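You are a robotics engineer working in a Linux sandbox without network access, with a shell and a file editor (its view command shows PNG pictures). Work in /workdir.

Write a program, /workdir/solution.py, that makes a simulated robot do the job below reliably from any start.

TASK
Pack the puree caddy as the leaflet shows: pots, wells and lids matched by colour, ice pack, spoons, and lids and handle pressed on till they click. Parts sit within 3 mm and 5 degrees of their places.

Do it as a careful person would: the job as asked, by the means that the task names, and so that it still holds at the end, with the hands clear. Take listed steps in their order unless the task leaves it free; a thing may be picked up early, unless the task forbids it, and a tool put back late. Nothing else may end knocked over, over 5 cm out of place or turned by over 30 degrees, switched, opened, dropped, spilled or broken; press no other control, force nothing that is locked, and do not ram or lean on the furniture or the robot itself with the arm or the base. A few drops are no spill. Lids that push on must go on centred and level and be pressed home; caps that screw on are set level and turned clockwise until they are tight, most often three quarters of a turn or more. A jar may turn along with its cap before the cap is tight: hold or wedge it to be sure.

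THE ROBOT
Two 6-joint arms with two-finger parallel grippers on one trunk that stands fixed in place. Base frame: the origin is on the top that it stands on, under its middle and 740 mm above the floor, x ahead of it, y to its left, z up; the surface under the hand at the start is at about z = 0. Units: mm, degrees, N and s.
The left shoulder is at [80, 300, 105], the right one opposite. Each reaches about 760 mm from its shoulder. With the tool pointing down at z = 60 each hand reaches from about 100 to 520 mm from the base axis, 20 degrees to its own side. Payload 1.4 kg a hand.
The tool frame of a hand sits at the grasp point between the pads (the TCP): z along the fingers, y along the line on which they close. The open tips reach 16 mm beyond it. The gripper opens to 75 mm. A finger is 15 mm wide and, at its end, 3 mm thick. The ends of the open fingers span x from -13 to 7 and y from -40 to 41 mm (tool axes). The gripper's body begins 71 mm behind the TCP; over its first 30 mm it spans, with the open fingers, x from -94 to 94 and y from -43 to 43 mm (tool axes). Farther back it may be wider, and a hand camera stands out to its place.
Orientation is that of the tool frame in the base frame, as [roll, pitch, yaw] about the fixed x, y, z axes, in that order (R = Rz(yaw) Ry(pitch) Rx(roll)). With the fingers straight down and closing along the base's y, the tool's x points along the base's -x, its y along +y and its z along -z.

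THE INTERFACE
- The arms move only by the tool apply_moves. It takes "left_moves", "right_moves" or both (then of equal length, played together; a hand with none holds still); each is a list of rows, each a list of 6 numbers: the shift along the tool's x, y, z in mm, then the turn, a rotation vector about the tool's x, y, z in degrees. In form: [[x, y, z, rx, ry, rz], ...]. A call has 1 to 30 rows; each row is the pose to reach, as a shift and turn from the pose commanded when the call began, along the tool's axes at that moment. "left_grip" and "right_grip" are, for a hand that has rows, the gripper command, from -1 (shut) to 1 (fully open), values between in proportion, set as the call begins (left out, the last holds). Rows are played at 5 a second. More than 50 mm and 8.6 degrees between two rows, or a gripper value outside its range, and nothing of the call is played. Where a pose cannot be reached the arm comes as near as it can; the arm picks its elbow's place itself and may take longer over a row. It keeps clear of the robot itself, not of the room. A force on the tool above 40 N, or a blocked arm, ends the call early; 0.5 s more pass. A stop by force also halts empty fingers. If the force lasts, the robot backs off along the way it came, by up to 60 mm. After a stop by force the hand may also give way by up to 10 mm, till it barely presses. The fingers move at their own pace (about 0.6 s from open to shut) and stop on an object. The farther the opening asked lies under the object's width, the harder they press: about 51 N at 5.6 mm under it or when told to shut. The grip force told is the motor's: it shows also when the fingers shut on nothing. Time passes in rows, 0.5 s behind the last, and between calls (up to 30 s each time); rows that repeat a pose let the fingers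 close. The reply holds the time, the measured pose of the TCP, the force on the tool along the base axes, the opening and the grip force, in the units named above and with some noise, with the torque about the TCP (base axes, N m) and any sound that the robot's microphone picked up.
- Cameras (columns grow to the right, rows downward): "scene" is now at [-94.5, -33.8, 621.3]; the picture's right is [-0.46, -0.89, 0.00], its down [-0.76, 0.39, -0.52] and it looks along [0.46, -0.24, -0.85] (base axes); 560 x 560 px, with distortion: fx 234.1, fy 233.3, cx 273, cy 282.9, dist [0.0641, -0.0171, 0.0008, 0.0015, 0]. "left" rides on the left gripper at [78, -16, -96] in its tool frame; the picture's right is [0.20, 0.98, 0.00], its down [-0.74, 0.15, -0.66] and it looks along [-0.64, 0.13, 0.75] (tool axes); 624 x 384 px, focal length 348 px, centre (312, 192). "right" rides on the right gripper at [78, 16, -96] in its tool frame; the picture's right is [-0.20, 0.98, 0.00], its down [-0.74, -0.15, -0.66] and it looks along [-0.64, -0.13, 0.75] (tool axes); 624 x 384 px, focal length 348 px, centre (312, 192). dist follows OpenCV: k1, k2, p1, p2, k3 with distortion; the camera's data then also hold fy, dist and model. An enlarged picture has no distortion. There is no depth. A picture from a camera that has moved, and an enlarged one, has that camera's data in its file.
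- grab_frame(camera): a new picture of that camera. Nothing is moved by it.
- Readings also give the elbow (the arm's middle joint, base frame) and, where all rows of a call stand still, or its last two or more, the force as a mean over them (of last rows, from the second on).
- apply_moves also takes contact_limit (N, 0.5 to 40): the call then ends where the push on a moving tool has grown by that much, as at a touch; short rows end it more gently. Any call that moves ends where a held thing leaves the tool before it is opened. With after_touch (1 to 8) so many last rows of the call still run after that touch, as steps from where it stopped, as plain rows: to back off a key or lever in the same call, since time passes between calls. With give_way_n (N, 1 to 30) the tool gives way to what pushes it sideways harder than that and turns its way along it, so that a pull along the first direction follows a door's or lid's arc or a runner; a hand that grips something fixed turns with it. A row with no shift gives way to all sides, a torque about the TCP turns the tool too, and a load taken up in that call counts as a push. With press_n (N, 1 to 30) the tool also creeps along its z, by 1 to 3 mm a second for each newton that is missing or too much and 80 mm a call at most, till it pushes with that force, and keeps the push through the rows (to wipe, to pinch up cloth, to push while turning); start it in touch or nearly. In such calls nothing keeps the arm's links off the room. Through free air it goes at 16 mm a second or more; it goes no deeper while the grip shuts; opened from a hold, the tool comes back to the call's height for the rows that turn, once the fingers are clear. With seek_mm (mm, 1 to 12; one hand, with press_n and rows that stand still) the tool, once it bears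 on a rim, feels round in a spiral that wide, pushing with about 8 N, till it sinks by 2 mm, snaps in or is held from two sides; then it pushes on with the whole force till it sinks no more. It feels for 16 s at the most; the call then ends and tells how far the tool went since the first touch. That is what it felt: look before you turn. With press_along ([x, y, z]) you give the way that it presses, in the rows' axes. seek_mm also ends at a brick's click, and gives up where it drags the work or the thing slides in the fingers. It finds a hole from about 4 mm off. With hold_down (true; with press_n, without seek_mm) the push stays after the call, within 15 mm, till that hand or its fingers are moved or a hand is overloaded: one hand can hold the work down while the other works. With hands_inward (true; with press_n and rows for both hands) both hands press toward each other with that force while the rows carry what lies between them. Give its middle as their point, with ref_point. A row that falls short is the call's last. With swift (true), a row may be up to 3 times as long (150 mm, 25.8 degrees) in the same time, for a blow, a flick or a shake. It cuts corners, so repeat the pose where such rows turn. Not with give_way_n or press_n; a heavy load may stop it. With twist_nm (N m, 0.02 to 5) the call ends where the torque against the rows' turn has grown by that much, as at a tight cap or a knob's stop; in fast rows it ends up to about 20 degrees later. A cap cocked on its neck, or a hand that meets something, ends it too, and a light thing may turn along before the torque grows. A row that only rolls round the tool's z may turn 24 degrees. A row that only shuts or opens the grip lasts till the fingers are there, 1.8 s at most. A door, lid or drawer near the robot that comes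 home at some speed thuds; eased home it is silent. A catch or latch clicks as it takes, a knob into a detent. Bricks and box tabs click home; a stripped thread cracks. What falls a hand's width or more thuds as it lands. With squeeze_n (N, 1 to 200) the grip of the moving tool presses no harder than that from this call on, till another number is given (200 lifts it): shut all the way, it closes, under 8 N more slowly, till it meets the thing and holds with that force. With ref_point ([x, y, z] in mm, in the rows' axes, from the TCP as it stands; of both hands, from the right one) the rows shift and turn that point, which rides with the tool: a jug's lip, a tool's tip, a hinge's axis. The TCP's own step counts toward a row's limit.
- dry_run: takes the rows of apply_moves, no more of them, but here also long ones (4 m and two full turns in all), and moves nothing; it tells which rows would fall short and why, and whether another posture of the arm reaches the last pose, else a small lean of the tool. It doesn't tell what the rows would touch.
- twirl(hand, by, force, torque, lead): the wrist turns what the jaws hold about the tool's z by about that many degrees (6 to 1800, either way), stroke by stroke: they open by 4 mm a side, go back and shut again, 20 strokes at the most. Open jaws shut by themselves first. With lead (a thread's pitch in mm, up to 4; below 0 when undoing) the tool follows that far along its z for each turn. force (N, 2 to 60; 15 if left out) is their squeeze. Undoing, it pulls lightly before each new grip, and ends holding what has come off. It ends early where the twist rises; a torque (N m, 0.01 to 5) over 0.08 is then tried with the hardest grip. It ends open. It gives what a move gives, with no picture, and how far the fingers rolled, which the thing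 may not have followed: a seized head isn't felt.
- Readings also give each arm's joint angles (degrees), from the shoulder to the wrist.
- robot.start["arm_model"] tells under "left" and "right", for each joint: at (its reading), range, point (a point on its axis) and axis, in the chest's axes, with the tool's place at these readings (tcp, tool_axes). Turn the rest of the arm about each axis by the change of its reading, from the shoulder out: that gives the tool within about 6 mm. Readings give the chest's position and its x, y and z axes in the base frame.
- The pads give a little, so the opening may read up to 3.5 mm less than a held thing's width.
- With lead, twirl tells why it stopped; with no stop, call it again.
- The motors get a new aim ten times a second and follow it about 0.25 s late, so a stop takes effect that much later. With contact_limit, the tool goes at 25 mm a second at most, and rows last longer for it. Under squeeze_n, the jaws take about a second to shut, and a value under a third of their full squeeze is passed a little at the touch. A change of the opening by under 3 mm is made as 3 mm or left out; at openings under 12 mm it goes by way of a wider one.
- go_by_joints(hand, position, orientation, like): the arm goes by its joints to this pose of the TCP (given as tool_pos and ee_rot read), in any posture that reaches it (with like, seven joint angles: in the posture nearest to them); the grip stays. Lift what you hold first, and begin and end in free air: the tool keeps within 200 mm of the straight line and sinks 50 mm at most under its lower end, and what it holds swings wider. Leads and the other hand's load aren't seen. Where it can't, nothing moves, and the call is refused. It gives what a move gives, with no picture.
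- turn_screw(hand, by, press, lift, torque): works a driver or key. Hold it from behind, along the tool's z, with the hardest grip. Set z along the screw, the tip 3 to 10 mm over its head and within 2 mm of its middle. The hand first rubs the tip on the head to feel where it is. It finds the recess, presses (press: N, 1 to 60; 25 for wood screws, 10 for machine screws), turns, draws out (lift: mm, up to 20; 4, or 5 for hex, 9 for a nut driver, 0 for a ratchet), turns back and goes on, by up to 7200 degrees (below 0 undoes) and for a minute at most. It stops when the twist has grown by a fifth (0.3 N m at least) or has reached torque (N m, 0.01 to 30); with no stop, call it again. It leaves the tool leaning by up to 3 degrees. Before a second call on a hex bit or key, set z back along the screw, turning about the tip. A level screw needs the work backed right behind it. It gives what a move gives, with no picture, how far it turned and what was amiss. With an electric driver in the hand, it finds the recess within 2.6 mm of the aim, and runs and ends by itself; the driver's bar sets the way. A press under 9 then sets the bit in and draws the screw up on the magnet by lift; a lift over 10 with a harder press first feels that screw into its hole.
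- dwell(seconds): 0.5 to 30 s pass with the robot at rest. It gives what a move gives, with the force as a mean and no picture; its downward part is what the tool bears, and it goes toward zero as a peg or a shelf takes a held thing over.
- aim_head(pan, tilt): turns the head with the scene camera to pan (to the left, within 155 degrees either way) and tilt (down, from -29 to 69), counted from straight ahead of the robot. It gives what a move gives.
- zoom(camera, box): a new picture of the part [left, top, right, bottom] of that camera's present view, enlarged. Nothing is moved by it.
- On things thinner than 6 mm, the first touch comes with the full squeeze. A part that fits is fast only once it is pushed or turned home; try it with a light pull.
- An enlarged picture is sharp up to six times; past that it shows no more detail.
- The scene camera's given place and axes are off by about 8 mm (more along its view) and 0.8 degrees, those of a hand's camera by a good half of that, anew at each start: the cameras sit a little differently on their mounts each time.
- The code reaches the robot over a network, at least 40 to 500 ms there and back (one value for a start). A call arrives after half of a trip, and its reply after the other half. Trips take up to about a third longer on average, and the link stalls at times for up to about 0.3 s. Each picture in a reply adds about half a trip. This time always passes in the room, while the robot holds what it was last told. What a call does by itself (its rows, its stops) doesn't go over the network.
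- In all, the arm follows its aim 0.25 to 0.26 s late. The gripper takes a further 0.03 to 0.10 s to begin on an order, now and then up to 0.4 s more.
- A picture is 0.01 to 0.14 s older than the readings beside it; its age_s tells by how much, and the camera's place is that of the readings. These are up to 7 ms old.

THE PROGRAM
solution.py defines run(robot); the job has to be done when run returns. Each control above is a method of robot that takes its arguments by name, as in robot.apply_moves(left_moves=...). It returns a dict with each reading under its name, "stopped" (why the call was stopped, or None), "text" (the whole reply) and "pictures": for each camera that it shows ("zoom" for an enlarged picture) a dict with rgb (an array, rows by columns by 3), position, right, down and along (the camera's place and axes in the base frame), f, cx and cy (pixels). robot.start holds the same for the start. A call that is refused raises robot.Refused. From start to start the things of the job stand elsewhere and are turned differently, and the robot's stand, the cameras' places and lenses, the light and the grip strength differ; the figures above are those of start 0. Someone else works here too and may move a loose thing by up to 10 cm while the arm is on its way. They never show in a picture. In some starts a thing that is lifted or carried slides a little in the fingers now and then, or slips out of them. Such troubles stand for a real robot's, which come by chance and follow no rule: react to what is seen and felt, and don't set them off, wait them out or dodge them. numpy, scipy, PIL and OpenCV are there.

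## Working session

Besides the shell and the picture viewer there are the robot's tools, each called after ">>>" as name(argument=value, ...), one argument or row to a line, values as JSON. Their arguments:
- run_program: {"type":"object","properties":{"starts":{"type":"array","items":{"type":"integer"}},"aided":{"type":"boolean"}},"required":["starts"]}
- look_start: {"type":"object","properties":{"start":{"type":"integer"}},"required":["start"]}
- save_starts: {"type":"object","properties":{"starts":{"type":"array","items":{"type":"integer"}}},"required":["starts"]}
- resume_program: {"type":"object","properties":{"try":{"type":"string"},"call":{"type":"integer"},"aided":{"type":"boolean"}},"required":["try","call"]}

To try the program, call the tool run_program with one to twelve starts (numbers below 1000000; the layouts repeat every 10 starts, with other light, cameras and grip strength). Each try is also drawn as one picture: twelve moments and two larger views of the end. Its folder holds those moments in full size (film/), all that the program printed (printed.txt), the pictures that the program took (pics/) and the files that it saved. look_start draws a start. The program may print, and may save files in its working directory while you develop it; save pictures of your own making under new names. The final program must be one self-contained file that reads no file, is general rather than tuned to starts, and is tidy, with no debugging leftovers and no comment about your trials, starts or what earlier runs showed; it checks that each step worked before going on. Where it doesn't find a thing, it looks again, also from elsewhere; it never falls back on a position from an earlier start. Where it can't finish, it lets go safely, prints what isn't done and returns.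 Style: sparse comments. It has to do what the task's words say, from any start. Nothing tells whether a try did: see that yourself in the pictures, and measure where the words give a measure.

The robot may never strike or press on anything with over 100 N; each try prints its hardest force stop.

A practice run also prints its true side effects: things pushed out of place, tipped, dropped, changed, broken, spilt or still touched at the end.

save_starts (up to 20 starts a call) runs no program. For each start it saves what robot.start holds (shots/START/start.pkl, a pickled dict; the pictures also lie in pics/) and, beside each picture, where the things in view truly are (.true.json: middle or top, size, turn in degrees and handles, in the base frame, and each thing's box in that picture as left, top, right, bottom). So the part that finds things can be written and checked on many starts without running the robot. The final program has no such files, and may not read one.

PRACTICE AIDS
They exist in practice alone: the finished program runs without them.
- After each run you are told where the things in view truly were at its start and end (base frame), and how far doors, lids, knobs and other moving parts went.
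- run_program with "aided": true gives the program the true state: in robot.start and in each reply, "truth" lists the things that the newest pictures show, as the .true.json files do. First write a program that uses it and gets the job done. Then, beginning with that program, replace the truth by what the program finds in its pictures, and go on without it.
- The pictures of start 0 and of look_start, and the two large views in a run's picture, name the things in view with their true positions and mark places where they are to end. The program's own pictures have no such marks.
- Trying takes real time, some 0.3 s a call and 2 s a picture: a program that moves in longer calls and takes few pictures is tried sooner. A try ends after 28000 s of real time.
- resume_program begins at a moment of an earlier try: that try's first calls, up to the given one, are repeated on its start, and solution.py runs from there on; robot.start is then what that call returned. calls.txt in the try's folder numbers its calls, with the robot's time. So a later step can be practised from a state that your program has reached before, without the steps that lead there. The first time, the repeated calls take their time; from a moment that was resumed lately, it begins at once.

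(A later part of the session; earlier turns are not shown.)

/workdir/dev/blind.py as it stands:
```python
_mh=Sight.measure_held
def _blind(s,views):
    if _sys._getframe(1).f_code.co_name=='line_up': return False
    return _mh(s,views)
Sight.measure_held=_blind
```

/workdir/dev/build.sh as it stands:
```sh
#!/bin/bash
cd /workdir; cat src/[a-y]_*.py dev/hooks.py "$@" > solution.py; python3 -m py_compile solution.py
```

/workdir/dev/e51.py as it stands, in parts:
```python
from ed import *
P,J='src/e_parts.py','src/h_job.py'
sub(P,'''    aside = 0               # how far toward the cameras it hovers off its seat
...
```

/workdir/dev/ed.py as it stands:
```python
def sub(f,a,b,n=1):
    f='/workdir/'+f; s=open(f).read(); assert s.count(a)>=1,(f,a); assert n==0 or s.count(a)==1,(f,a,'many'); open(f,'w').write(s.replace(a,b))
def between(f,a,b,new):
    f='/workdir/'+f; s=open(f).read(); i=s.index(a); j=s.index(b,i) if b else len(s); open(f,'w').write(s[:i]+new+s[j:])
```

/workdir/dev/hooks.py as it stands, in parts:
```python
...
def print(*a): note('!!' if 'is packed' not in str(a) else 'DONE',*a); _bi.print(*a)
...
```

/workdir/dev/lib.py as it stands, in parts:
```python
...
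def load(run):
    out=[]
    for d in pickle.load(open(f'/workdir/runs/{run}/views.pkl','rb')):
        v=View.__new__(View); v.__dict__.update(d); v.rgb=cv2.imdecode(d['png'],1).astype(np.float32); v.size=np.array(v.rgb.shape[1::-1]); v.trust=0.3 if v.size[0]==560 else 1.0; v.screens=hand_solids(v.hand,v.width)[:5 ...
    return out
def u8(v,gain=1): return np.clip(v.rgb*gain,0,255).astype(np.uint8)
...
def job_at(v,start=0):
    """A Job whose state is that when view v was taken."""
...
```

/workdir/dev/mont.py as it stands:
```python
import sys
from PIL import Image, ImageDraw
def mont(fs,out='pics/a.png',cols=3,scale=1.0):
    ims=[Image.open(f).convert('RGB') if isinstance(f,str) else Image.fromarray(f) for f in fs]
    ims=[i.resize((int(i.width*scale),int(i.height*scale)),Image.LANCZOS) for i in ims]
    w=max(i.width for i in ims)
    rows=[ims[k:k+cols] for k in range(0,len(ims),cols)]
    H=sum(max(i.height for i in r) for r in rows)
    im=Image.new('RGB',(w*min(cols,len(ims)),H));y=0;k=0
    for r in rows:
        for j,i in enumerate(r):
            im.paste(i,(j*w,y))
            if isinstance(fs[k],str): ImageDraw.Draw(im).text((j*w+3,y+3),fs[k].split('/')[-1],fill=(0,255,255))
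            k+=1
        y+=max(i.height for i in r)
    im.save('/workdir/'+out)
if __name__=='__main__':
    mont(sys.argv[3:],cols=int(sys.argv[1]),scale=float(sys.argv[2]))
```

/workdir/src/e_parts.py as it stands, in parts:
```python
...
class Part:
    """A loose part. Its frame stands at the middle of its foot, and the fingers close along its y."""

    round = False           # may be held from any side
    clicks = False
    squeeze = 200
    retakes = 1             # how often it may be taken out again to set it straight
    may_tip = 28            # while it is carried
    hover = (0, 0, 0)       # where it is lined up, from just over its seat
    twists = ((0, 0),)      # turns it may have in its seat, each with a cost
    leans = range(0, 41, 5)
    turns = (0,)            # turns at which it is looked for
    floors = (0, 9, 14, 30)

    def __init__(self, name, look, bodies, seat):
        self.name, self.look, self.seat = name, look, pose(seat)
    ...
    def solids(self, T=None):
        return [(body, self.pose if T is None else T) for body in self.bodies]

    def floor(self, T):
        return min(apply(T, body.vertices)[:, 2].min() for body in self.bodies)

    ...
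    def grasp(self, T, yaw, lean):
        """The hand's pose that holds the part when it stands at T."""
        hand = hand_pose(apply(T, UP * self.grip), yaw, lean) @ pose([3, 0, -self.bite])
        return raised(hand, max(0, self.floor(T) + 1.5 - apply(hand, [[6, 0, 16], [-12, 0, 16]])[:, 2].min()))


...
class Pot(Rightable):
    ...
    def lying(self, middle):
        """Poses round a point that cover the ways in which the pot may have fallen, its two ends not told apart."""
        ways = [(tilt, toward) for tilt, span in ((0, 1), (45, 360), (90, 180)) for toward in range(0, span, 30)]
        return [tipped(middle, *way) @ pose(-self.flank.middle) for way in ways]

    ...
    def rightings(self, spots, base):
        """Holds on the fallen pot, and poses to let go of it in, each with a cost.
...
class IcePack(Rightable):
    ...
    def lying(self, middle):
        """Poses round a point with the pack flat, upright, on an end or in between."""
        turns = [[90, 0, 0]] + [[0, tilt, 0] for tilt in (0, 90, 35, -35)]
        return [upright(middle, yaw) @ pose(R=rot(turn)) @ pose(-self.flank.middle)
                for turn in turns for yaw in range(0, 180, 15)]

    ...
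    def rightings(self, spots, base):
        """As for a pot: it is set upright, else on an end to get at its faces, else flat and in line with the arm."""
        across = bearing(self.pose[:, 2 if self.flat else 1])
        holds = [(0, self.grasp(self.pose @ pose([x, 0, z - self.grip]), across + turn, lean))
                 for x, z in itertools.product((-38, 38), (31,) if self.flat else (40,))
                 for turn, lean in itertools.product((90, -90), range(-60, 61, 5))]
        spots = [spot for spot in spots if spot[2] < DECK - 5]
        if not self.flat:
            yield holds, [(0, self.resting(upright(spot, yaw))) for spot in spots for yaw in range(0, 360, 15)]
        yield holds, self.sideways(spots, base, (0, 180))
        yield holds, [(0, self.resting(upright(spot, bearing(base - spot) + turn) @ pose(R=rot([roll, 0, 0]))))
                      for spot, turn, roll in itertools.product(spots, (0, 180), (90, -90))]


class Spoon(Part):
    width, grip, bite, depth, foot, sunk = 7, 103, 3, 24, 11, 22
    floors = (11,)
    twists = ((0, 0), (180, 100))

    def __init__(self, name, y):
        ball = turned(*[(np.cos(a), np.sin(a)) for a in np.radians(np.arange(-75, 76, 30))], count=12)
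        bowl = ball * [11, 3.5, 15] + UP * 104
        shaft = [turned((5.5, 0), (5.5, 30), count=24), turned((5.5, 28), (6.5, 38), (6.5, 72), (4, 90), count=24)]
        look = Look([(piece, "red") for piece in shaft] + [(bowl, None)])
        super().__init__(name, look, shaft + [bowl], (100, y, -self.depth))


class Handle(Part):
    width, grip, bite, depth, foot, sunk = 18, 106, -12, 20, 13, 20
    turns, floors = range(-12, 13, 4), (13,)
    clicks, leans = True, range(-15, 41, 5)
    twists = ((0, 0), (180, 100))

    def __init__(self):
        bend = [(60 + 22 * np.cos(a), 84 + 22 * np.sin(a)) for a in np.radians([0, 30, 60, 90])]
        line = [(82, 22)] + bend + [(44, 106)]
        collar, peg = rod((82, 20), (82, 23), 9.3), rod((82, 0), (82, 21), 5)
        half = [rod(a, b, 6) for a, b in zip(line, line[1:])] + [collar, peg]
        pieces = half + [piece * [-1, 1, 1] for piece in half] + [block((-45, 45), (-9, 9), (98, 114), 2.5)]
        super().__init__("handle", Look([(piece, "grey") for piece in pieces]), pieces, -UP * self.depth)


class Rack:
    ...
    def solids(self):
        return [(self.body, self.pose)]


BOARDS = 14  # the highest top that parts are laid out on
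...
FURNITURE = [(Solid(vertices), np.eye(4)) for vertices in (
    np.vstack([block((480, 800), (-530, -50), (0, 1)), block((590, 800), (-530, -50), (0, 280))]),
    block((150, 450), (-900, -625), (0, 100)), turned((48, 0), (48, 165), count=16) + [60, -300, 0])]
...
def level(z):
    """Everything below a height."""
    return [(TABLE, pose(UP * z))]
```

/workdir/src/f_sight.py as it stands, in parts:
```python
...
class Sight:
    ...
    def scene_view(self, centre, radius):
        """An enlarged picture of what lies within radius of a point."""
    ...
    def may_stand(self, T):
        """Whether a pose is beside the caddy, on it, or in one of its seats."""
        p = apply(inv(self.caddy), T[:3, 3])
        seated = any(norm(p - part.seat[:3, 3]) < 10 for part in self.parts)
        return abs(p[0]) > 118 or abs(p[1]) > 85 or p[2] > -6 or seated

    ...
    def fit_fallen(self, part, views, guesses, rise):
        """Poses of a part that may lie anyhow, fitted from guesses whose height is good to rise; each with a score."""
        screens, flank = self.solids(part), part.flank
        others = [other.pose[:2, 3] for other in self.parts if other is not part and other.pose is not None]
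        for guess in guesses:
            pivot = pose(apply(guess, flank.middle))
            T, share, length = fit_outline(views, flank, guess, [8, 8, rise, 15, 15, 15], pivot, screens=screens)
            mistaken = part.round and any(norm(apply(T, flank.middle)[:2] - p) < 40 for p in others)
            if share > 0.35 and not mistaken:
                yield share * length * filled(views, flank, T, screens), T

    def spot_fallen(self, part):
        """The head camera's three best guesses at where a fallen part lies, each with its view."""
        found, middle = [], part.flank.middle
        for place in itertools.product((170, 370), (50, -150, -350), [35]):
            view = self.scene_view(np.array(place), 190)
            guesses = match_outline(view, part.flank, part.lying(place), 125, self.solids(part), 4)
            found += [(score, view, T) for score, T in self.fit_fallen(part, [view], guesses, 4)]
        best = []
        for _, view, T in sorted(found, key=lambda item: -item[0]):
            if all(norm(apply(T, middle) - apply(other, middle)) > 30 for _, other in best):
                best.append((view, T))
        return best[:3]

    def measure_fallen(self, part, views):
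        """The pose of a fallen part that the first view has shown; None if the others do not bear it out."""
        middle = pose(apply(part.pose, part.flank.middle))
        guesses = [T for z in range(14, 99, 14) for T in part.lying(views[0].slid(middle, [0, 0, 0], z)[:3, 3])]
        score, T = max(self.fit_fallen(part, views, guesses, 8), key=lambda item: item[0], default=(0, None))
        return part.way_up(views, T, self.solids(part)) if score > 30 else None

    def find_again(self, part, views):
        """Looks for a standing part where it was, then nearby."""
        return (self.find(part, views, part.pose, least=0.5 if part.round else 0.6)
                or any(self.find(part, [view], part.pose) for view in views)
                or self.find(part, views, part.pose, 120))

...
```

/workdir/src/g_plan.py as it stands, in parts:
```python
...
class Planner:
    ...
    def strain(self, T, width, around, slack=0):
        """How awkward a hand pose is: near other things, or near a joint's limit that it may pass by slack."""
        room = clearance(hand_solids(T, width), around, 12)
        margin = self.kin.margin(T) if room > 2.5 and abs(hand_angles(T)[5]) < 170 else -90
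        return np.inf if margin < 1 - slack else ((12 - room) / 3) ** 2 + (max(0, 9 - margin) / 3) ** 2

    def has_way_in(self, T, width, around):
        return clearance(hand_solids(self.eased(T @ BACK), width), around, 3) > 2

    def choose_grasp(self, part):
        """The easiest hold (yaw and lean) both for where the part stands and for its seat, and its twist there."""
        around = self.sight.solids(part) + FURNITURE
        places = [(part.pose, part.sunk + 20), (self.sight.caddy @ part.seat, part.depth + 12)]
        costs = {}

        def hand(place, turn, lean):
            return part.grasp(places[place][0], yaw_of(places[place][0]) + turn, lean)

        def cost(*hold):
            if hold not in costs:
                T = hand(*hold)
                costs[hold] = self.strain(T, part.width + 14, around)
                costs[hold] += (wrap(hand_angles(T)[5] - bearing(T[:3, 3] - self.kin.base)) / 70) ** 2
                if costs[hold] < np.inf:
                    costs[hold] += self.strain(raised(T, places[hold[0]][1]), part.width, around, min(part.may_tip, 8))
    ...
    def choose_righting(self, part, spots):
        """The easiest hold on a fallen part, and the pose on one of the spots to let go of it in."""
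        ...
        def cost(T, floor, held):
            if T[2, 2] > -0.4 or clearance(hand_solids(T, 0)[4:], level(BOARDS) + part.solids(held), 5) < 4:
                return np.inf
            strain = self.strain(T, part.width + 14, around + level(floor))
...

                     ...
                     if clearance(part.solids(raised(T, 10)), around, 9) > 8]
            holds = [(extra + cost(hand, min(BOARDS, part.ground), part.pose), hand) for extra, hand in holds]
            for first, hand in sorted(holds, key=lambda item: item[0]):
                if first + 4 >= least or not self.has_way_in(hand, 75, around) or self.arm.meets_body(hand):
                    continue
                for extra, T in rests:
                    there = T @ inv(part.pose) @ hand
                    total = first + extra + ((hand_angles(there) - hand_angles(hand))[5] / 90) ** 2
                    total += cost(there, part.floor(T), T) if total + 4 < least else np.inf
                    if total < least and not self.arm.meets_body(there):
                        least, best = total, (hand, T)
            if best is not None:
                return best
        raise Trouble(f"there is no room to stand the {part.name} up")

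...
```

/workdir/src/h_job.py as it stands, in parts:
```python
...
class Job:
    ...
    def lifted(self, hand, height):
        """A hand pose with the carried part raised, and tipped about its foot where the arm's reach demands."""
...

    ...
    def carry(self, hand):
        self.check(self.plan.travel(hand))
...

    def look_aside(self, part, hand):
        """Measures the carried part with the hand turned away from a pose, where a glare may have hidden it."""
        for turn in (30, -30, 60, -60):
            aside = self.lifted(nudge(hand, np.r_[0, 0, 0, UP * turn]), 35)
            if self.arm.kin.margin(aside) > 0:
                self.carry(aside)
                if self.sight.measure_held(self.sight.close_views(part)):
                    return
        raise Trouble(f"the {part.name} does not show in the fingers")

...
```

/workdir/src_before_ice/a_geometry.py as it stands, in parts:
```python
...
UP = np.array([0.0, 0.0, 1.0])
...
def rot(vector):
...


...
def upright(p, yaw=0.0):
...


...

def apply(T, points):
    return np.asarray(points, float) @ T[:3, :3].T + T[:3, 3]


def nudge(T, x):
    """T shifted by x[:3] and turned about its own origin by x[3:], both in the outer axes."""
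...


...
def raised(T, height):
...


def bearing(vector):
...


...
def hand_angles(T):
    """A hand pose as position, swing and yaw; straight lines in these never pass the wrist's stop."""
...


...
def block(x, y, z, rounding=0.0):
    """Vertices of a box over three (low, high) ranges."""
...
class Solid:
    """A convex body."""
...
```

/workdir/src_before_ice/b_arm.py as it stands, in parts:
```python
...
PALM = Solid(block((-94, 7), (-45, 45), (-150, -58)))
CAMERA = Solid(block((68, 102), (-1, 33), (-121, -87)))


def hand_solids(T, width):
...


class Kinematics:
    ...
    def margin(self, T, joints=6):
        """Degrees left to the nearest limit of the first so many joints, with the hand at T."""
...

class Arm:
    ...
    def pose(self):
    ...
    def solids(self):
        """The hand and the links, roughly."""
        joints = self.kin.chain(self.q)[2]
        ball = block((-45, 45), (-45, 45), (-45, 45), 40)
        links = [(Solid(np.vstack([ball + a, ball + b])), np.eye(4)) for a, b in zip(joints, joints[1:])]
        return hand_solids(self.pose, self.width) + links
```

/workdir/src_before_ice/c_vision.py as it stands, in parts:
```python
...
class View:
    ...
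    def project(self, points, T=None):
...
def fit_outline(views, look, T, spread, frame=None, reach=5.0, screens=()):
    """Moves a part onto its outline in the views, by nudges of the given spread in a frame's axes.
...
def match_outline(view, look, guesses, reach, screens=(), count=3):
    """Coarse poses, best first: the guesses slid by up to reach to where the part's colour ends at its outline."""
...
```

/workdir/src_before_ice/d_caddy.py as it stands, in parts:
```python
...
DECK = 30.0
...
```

View /workdir/pics/a.png

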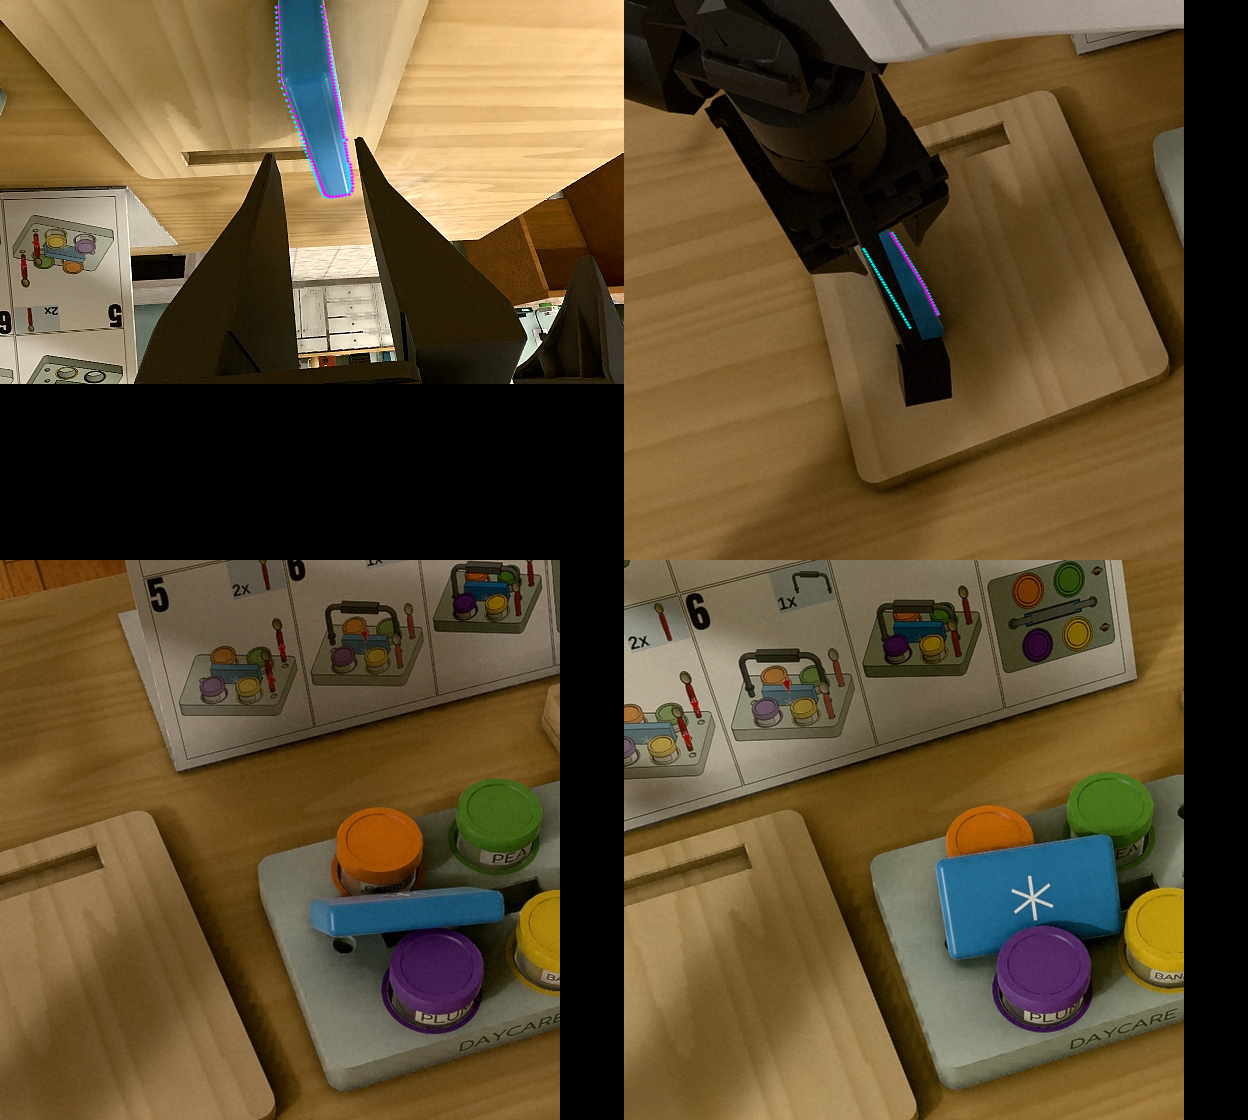

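```bash
cd /workdir/dev; PYTHONPATH=. python3 - <<'E'
from ed import *
sub('src/b_arm.py','''CAMERA = Solid(block((68, 102), (-1, 33), (-121, -87)))
''','''CAMERA = Solid(block((68, 102), (-1, 33), (-121, -87)))
BOOM = Solid(np.vstack([block((20, 32), (-3, 13), (-182, -168)), block((80, 92), (8, 24), (-112, -98))]))
''')
sub('src/b_arm.py','''        return hand_solids(self.pose, self.width) + links
''','''        return hand_solids(self.pose, self.width) + [(BOOM, self.pose)] + links
''')
sub('src/e_parts.py','''    squeeze = 200
    retakes''','''    squeeze = 200
    proof = 0.5             # the share of its outline that confirms it where it is expected
    retakes''')
sub('src/e_parts.py','''    floors = (11,)
''','''    floors, proof = (11,), 0.6
''')
sub('src/e_parts.py','''    turns, floors = range(-12, 13, 4), (13,)
''','''    turns, floors, proof = range(-12, 13, 4), (13,), 0.6
''')
sub('src/f_sight.py','least=0.5 if part.round else 0.6','least=part.proof')
sub('src/e_parts.py','''        turns = [[90, 0, 0]] + [[0, tilt, 0] for tilt in (0, 90, 35, -35)]
''','''        turns = [[roll, 0, 0] for roll in (0, 90, 42, -42)] + [[0, tilt, 0] for tilt in (90, 35, -35)]
''')
sub('src/e_parts.py','''        across = bearing(self.pose[:, 2 if self.flat else 1])
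        holds = [(0, self.grasp(self.pose @ pose([x, 0, z - self.grip]), across + turn, lean))
                 for x, z in itertools.product((-38, 38), (31,) if self.flat else (40,))
                 for turn, lean in itertools.product((90, -90), range(-60, 61, 5))]
''','''        across, z = (self.pose[:3, 2], 31) if self.flat else (self.pose[:3, 1], 40)
        slope = pose(R=rot(np.cross(across, UP) / norm(across[:2]) * np.degrees(np.arcsin(across[2]))))
        levelled = inv(slope) @ self.pose @ pose(UP * (z - self.grip))
        holds = [(0 if x else 3, slope @ self.grasp(levelled @ pose([x, 0, 0]), bearing(across) + turn, lean))
                 for x, turn, lean in itertools.product((-38, 0, 38), (90, -90), range(-60, 61, 5))]
''')
sub('src/f_sight.py','''            mistaken = part.round and any(norm(apply(T, flank.middle)[:2] - p) < 40 for p in others)
            if share > 0.35 and not mistaken:
''','''            middle = apply(T, flank.middle)
            mistaken = part.round and any(norm(middle[:2] - p) < 40 for p in others)
            if share > 0.35 and not mistaken and self.may_stand(pose(middle)):
''')
sub('src/h_job.py','''        for turn in (30, -30, 60, -60):
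            aside = self.lifted(nudge(hand, np.r_[0, 0, 0, UP * turn]), 35)
            if self.arm.kin.margin(aside) > 0:
                self.carry(aside)
''','''        around = self.sight.solids(part) + FURNITURE
        for turn in (30, -30, 60, -60):
            aside = self.lifted(nudge(hand, np.r_[0, 0, 0, UP * turn]), 35)
            if self.plan.strain(aside, part.width, around) < 8:
                self.carry(aside)
''')
E
cat > t_30.py <<'E'
from lib import *
import time
vs=load('050_start30'); ims=[]
for v in [v for v in vs if 1834<v.t<1836 and v.size[0]==560]+[v for v in load('049_start7') if 165<v.t<176 and v.size[0]==560]:
    im=u8(v,1.8); uv=v.project(apply(v.hand,BOOM.vertices)); cv2.polylines(im,[cv2.convexHull(uv.astype(np.int32))],True,(0,255,255),1); ims.append(im)
mont(ims,cols=3)
sp=[np.array(x) for x in ([338,72,14],[247,-18,14],[332,-24,14],[254,78,14])]
for run,a,b in (('050_start30',700,726),('050_start2',815,842),('050_start33',860,894)):
    vs=load(run); k=[i for i,v in enumerate(vs) if a<v.t<b]
    v=vs[k[-1]]; j=job_at(v,0); s=j.sight; p=j.P['ice pack']; p.last_held=upright([0,0,0],-90); p.sunk=0
    w=[vs[i] for i in k if vs[i].size[0]==560][3 if '33' in run else 4]; w.screens=job_at(w,0).arm.solids()
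    views=[w]+[vs[i] for i in k if vs[i].size[0]!=560][-3:]
    t=time.time(); p.pose=T=s.measure_fallen(p,views)
    print(round(time.time()-t),T is not None and (apply(T,p.flank.middle),T[2,:3],fit_outline(views,p.flank,T,[8,8,8,15,15,15],screens=s.solids(p))[1:]))
    j.arm.meets_body=lambda T: False
    for _ in range(3):
        try: hand,rest=j.plan.choose_righting(p,sp)
        except Trouble as e: print(e); break
        print('  ',round(time.time()-t),hand_angles(hand).round(),hand_angles(rest@inv(p.pose)@hand).round(),rest[2,:3].round(1)); p.pose=rest
        if not p.fallen: break
E
python3 t_30.py
```

```text
20 (array([ 273.53, -199.37,   55.93]), array([-0.09,  0.67,  0.74]), (np.float64(0.7645951035781544), np.float64(812.0)))
   21 [ 270. -163.   69.  -42.   12.   71.] [303.  81.  58.  -0.  22. 165.] [0. 0. 1.]
21 (array([ 260.51, -223.1 ,   38.58]), array([ 0.66, -0.74, -0.09]), (np.float64(0.6333333333333333), np.float64(418.0)))
there is no room to stand the ice pack up
20 (array([456.65, -35.01,  22.82]), array([ 0.01, -1.  ,  0.  ]), (np.float64(0.6952380952380952), np.float64(730.0)))
there is no room to stand the ice pack up
```

View /workdir/pics/a.png

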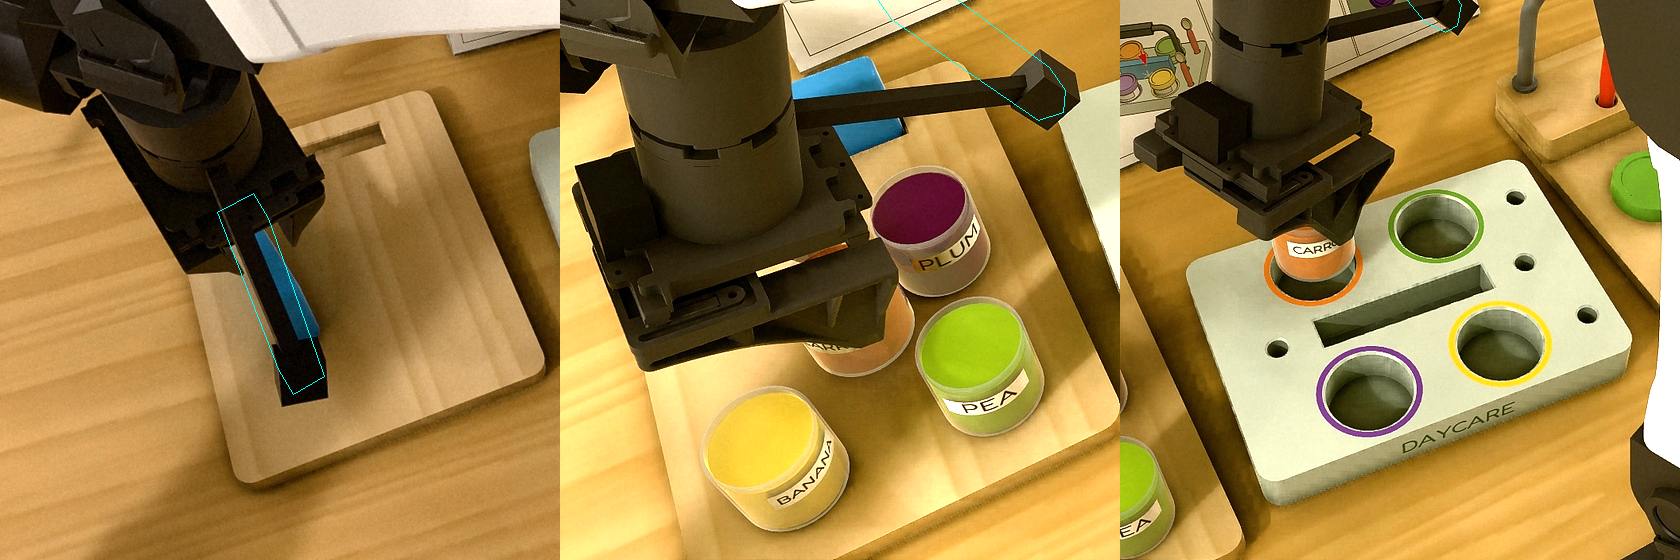

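```bash
cd /workdir/dev; PYTHONPATH=. python3 - <<'E'
from ed import *
sub('src/b_arm.py','''BOOM = Solid(np.vstack([block((20, 32), (-3, 13), (-182, -168)), block((80, 92), (8, 24), (-112, -98))]))
''','''BOOM = Solid(np.vstack([block((x, x), (y - 7, y + 7), (-111, -97)) for x, y in ((0, 0), (85, 16))]))
''')
E
cat > t_30.py <<'E'
from lib import *
import time
vs=load('050_start30'); ims=[]
for v in [v for v in vs if 1834<v.t<1836 and v.size[0]==560]+[v for v in load('049_start7') if 165<v.t<170 and v.size[0]==560]:
    im=u8(v,1.8); uv=v.project(apply(v.hand,BOOM.vertices)); cv2.polylines(im,[cv2.convexHull(uv.astype(np.int32))],True,(0,255,255),1); ims.append(cv2.resize(im,(400,400)))
mont(ims,cols=3)
sp=[np.array(x) for x in ([338,72,14],[247,-18,14],[332,-24,14],[254,78,14])]
vs=load('050_start2'); k=[i for i,v in enumerate(vs) if 815<v.t<842]
v=vs[k[-1]]; j=job_at(v,0); s=j.sight; p=j.P['ice pack']; p.last_held=upright([0,0,0],-90); p.sunk=0;p.pose=None
w=[vs[i] for i in k if vs[i].size[0]==560][4]; w.screens=job_at(w,0).arm.solids()
views=[w]+[vs[i] for i in k if vs[i].size[0]!=560][-3:]
g=match_outline(w,p.flank,p.lying((370,-150,35)),125,s.solids(p),4); f=sorted(s.fit_fallen(p,[w],g,4),key=lambda x:-x[0])
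print([(round(a),apply(T,p.flank.middle).round(),T[2,:3].round(1)) for a,T in f])
g=match_outline(w,p.flank,p.lying((370,-150,60)),125,s.solids(p),4); f=sorted(s.fit_fallen(p,[w],g,4),key=lambda x:-x[0])
print([(round(a),apply(T,p.flank.middle).round(),T[2,:3].round(1)) for a,T in f])
p.pose=f[0][1]; T=s.measure_fallen(p,views); print(apply(T,p.flank.middle),T[2,:3],fit_outline(views,p.flank,T,[8,8,8,15,15,15],screens=s.solids(p))[1:])
vs=load('050_start33'); v=[x for x in vs if 925<x.t<966][0]
j=job_at(v,3); s=j.sight; p=j.P['ice pack']; p.sunk=0
around=s.solids(p)+FURNITURE
for holds,rests in p.rightings(sp,j.arm.kin.base):
    for e,T in holds:
        c=j.plan.strain(T,p.width+14,around+level(min(BOARDS,p.ground)))
        if c<np.inf: print(hand_angles(T).round(),round(c,1),round(j.plan.strain(raised(T,30),62,around,6),1),j.plan.has_way_in(T,75,around))
    break
E
python3 t_30.py
```

```text
[(84, array([ 305., -213.,   35.]), array([-0.2,  0. ,  1. ])), (77, array([ 281., -231.,   35.]), array([-1. ,  0. , -0.2])), (53, array([ 302., -253.,   35.]), array([0.6, 0.1, 0.8])), (41, array([ 258., -240.,   35.]), array([-1.,  0., -0.]))]
[(256, array([ 279., -201.,   60.]), array([0. , 0.7, 0.7])), (233, array([ 279., -201.,   61.]), array([-0.1,  0.9,  0.4])), (105, array([ 284., -202.,   60.]), array([-0. ,  0.2,  1. ])), (77, array([ 274., -175.,   60.]), array([-1., -0., -0.]))]
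[ 281.74 -202.06   57.01] [-0.01 -0.75  0.66] (np.float64(0.9333333333333333), np.float64(896.0))
[443.  -2.  32.  -0.   0. 113.] 8.1 inf True
[443.  -3.  32.  -0.  -5. 113.] 4.9 15.7 True
[443.  -3.  33.  -0. -10. 113.] 4.5 6.2 True
[443.  -3.  33.  -0. -15. 113.] 4.5 1.8 True
[443.  -3.  33.  -0. -20. 113.] 4.5 0.2 True
[443.  -3.  33.  -0. -25. 113.] 4.5 0.0 True
[443.  -3.  33.  -0. -30. 113.] 4.5 0.0 False
[457. -37.  33.  -0.  10. 113.] 10.4 inf True
[457. -37.  33.  -0.   5. 113.] 6.3 18.5 True
[457. -38.  32.  -0.   0. 113.] 4.8 9.3 True
[458. -38.  32.  -0.  -5. 113.] 4.7 4.8 True
[458. -38.  32.  -0. -10. 113.] 4.7 2.2 True
[458. -38.  33.  -0. -15. 113.] 4.7 0.8 False
[458. -38.  33.  -0. -20. 113.] 8.8 1.0 False
```

View /workdir/pics/a.png

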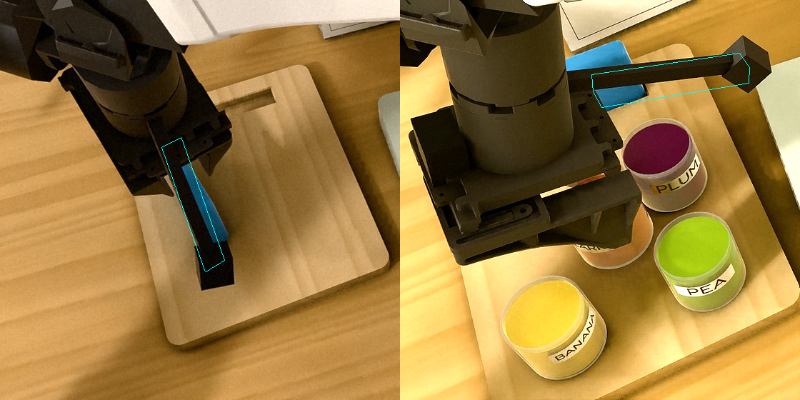

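```bash
cd /workdir/dev; PYTHONPATH=. python3 - <<'E'
from ed import *
sub('src/b_arm.py','''(y - 7, y + 7), (-111, -97)) for x, y in ((0, 0), (85, 16))]))''','''(y - 7, y + 7), (-118, -102)) for x, y in ((-20, -2), (85, 16))]))''')
sub('src/g_plan.py','cost(there, part.floor(T), T)','cost(there, part.floor(T) - 2, T)')
sub('src/f_sight.py','''        for place in itertools.product((170, 370), (50, -150, -350), [35]):
            view = self.scene_view(np.array(place), 190)
            guesses = match_outline(view, part.flank, part.lying(place), 125, self.solids(part), 4)
            found += [(score, view, T) for score, T in self.fit_fallen(part, [view], guesses, 4)]
        best = []
        for _, view, T in sorted(found, key=lambda item: -item[0]):
            if all(norm(apply(T, middle) - apply(other, middle)) > 30 for _, other in best):
                best.append((view, T))
''','''        for x, y in itertools.product((170, 370), (50, -150, -350)):
            view = self.scene_view(np.array([x, y, 35]), 190)
            for z in (30, 60):
                guesses = match_outline(view, part.flank, part.lying((x, y, z)), 125, self.solids(part), 4)
                found += [(score, view, T) for score, T in self.fit_fallen(part, [view], guesses, 4)]
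        best = []
        for _, view, T in sorted(found, key=lambda item: -item[0]):
            if all(norm(apply(T, middle) - apply(other, middle)) > 45 for _, other in best):
                best.append((view, T))
''')
E
cat > t_33.py <<'E'
from lib import *
sp=[np.array(x) for x in ([338,72,14],[247,-18,14],[332,-24,14],[254,78,14])]
for run,a in (('050_start33',925),('049_start6',587)):
    vs=load(run); v=[x for x in vs if a<x.t][0]
    j=job_at(v,3); s=j.sight; p=j.P['ice pack']; p.sunk=0;j.arm.meets_body=lambda T: False
    for _ in range(4):
        try: hand,rest=j.plan.choose_righting(p,sp)
        except Trouble as e: print(e); break
        print('  ',hand_angles(hand).round(),hand_angles(rest@inv(p.pose)@hand).round(),rest[2,:3].round(1)); p.pose=rest
        if not p.fallen: break
E
python3 t_33.py; awk 'length>120{print FILENAME": "FNR}' ../src/*.py; cd ..; dev/build.sh dev/drop_ice.py
```

```text
   [443.  -3.  33.  -0. -25. 113.] [269. 108.  32.   0. -25.  63.] [0. 1. 0.]
   [235.  41.  33.   0. -25.  63.] [324. -20. 111.   0.  65. 150.] [1. 0. 0.]
   [325. -36. 107.   0. -45.  60.] [357.  39.  58.   0.  45. -60.] [0. 0. 1.]
there is no room to stand the ice pack up
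```

```bash
cd /workdir/dev; PYTHONPATH=. python3 - <<'E'
from ed import *
sub('src/a_geometry.py','''def apply(T, points):''','''def swing(a, b):
    """The least turn that takes one direction to another."""
    return pose(R=Rotation.from_quat([*np.cross(a, b), norm(a) * norm(b) + a @ b]).as_matrix())


def apply(T, points):''')
between('src/e_parts.py','''        across, z = (self.pose[:3, 2], 31)''','''        spots = [spot for spot in spots if spot[2] < DECK - 5]
''','''        slope = swing(self.pose[:3, 1] * (UP if self.flat else 1 - UP), self.pose[:3, 1])
        levelled = inv(slope) @ self.pose @ pose(UP * ((31 if self.flat else 40) - self.grip))
        across = bearing(levelled[:, 2 if self.flat else 1])
        holds = [(0 if x else 3, slope @ self.grasp(levelled @ pose([x, 0, 0]), across + turn, lean))
                 for x, turn, lean in itertools.product((-38, 0, 38), (90, -90), range(-60, 61, 5))]
''')
E
sed -n '/def rightings/,/^class Spoon/p' ../src/e_parts.py | tail -22; python3 t_33.py
```

```text
    def way_up(self, views, T, screens):
        """Of the four poses that look like T, the one least turned from how the pack was last held."""
        before = np.eye(4) if self.last_held is None else self.last_held
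        return min([T] + [self.flipped(T, axis) for axis in np.eye(3)], key=lambda A: norm(gap(before, A)[3:]))

    def rightings(self, spots, base):
        """As for a pot: it is set upright, else on an end to get at its faces, else flat and in line with the arm."""
        slope = swing(self.pose[:3, 1] * (UP if self.flat else 1 - UP), self.pose[:3, 1])
        levelled = inv(slope) @ self.pose @ pose(UP * ((31 if self.flat else 40) - self.grip))
        across = bearing(levelled[:, 2 if self.flat else 1])
        holds = [(0 if x else 3, slope @ self.grasp(levelled @ pose([x, 0, 0]), across + turn, lean))
                 for x, turn, lean in itertools.product((-38, 0, 38), (90, -90), range(-60, 61, 5))]
        spots = [spot for spot in spots if spot[2] < DECK - 5]
        if not self.flat:
            yield holds, [(0, self.resting(upright(spot, yaw))) for spot in spots for yaw in range(0, 360, 15)]
        yield holds, self.sideways(spots, base, (0, 180))
        yield holds, [(0, self.resting(upright(spot, bearing(base - spot) + turn) @ pose(R=rot([roll, 0, 0]))))
                      for spot, turn, roll in itertools.product(spots, (0, 180), (90, -90))]


class Spoon(Part):
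   [443.  -3.  33.  -0. -25. 113.] [269. 108.  33.   0. -25.  63.] [0. 1. 0.]
   [235.  41.  33.   0. -25.  63.] [324. -20. 111.   0.  65. 150.] [1. 0. 0.]
   [325. -36. 107.   0. -45.  60.] [357.  39.  58.  -0.  45. -60.] [0. 0. 1.]
   [407. -56.  37.   1. -22.  81.] [270. 109.  32.  -0. -10.  63.] [ 0. -1.  0.]
   [235.  41.  33.  -0. -25.  63.] [260.  71. 111.  -0.  65. -50.] [1. 0. 0.]
   [244.  69. 107.   0. -45.  40.] [348.  35.  58.  -0.  45. -75.] [0. 0. 1.]
```

```bash
cd /workdir; sed -i "s/co_name=='line_up': return/co_name=='line_up' and s.carried.name in ('yellow lid','purple lid'): return/" dev/blind.py; dev/build.sh dev/drop_ice.py dev/blind.py
```

```text
(no output)
```

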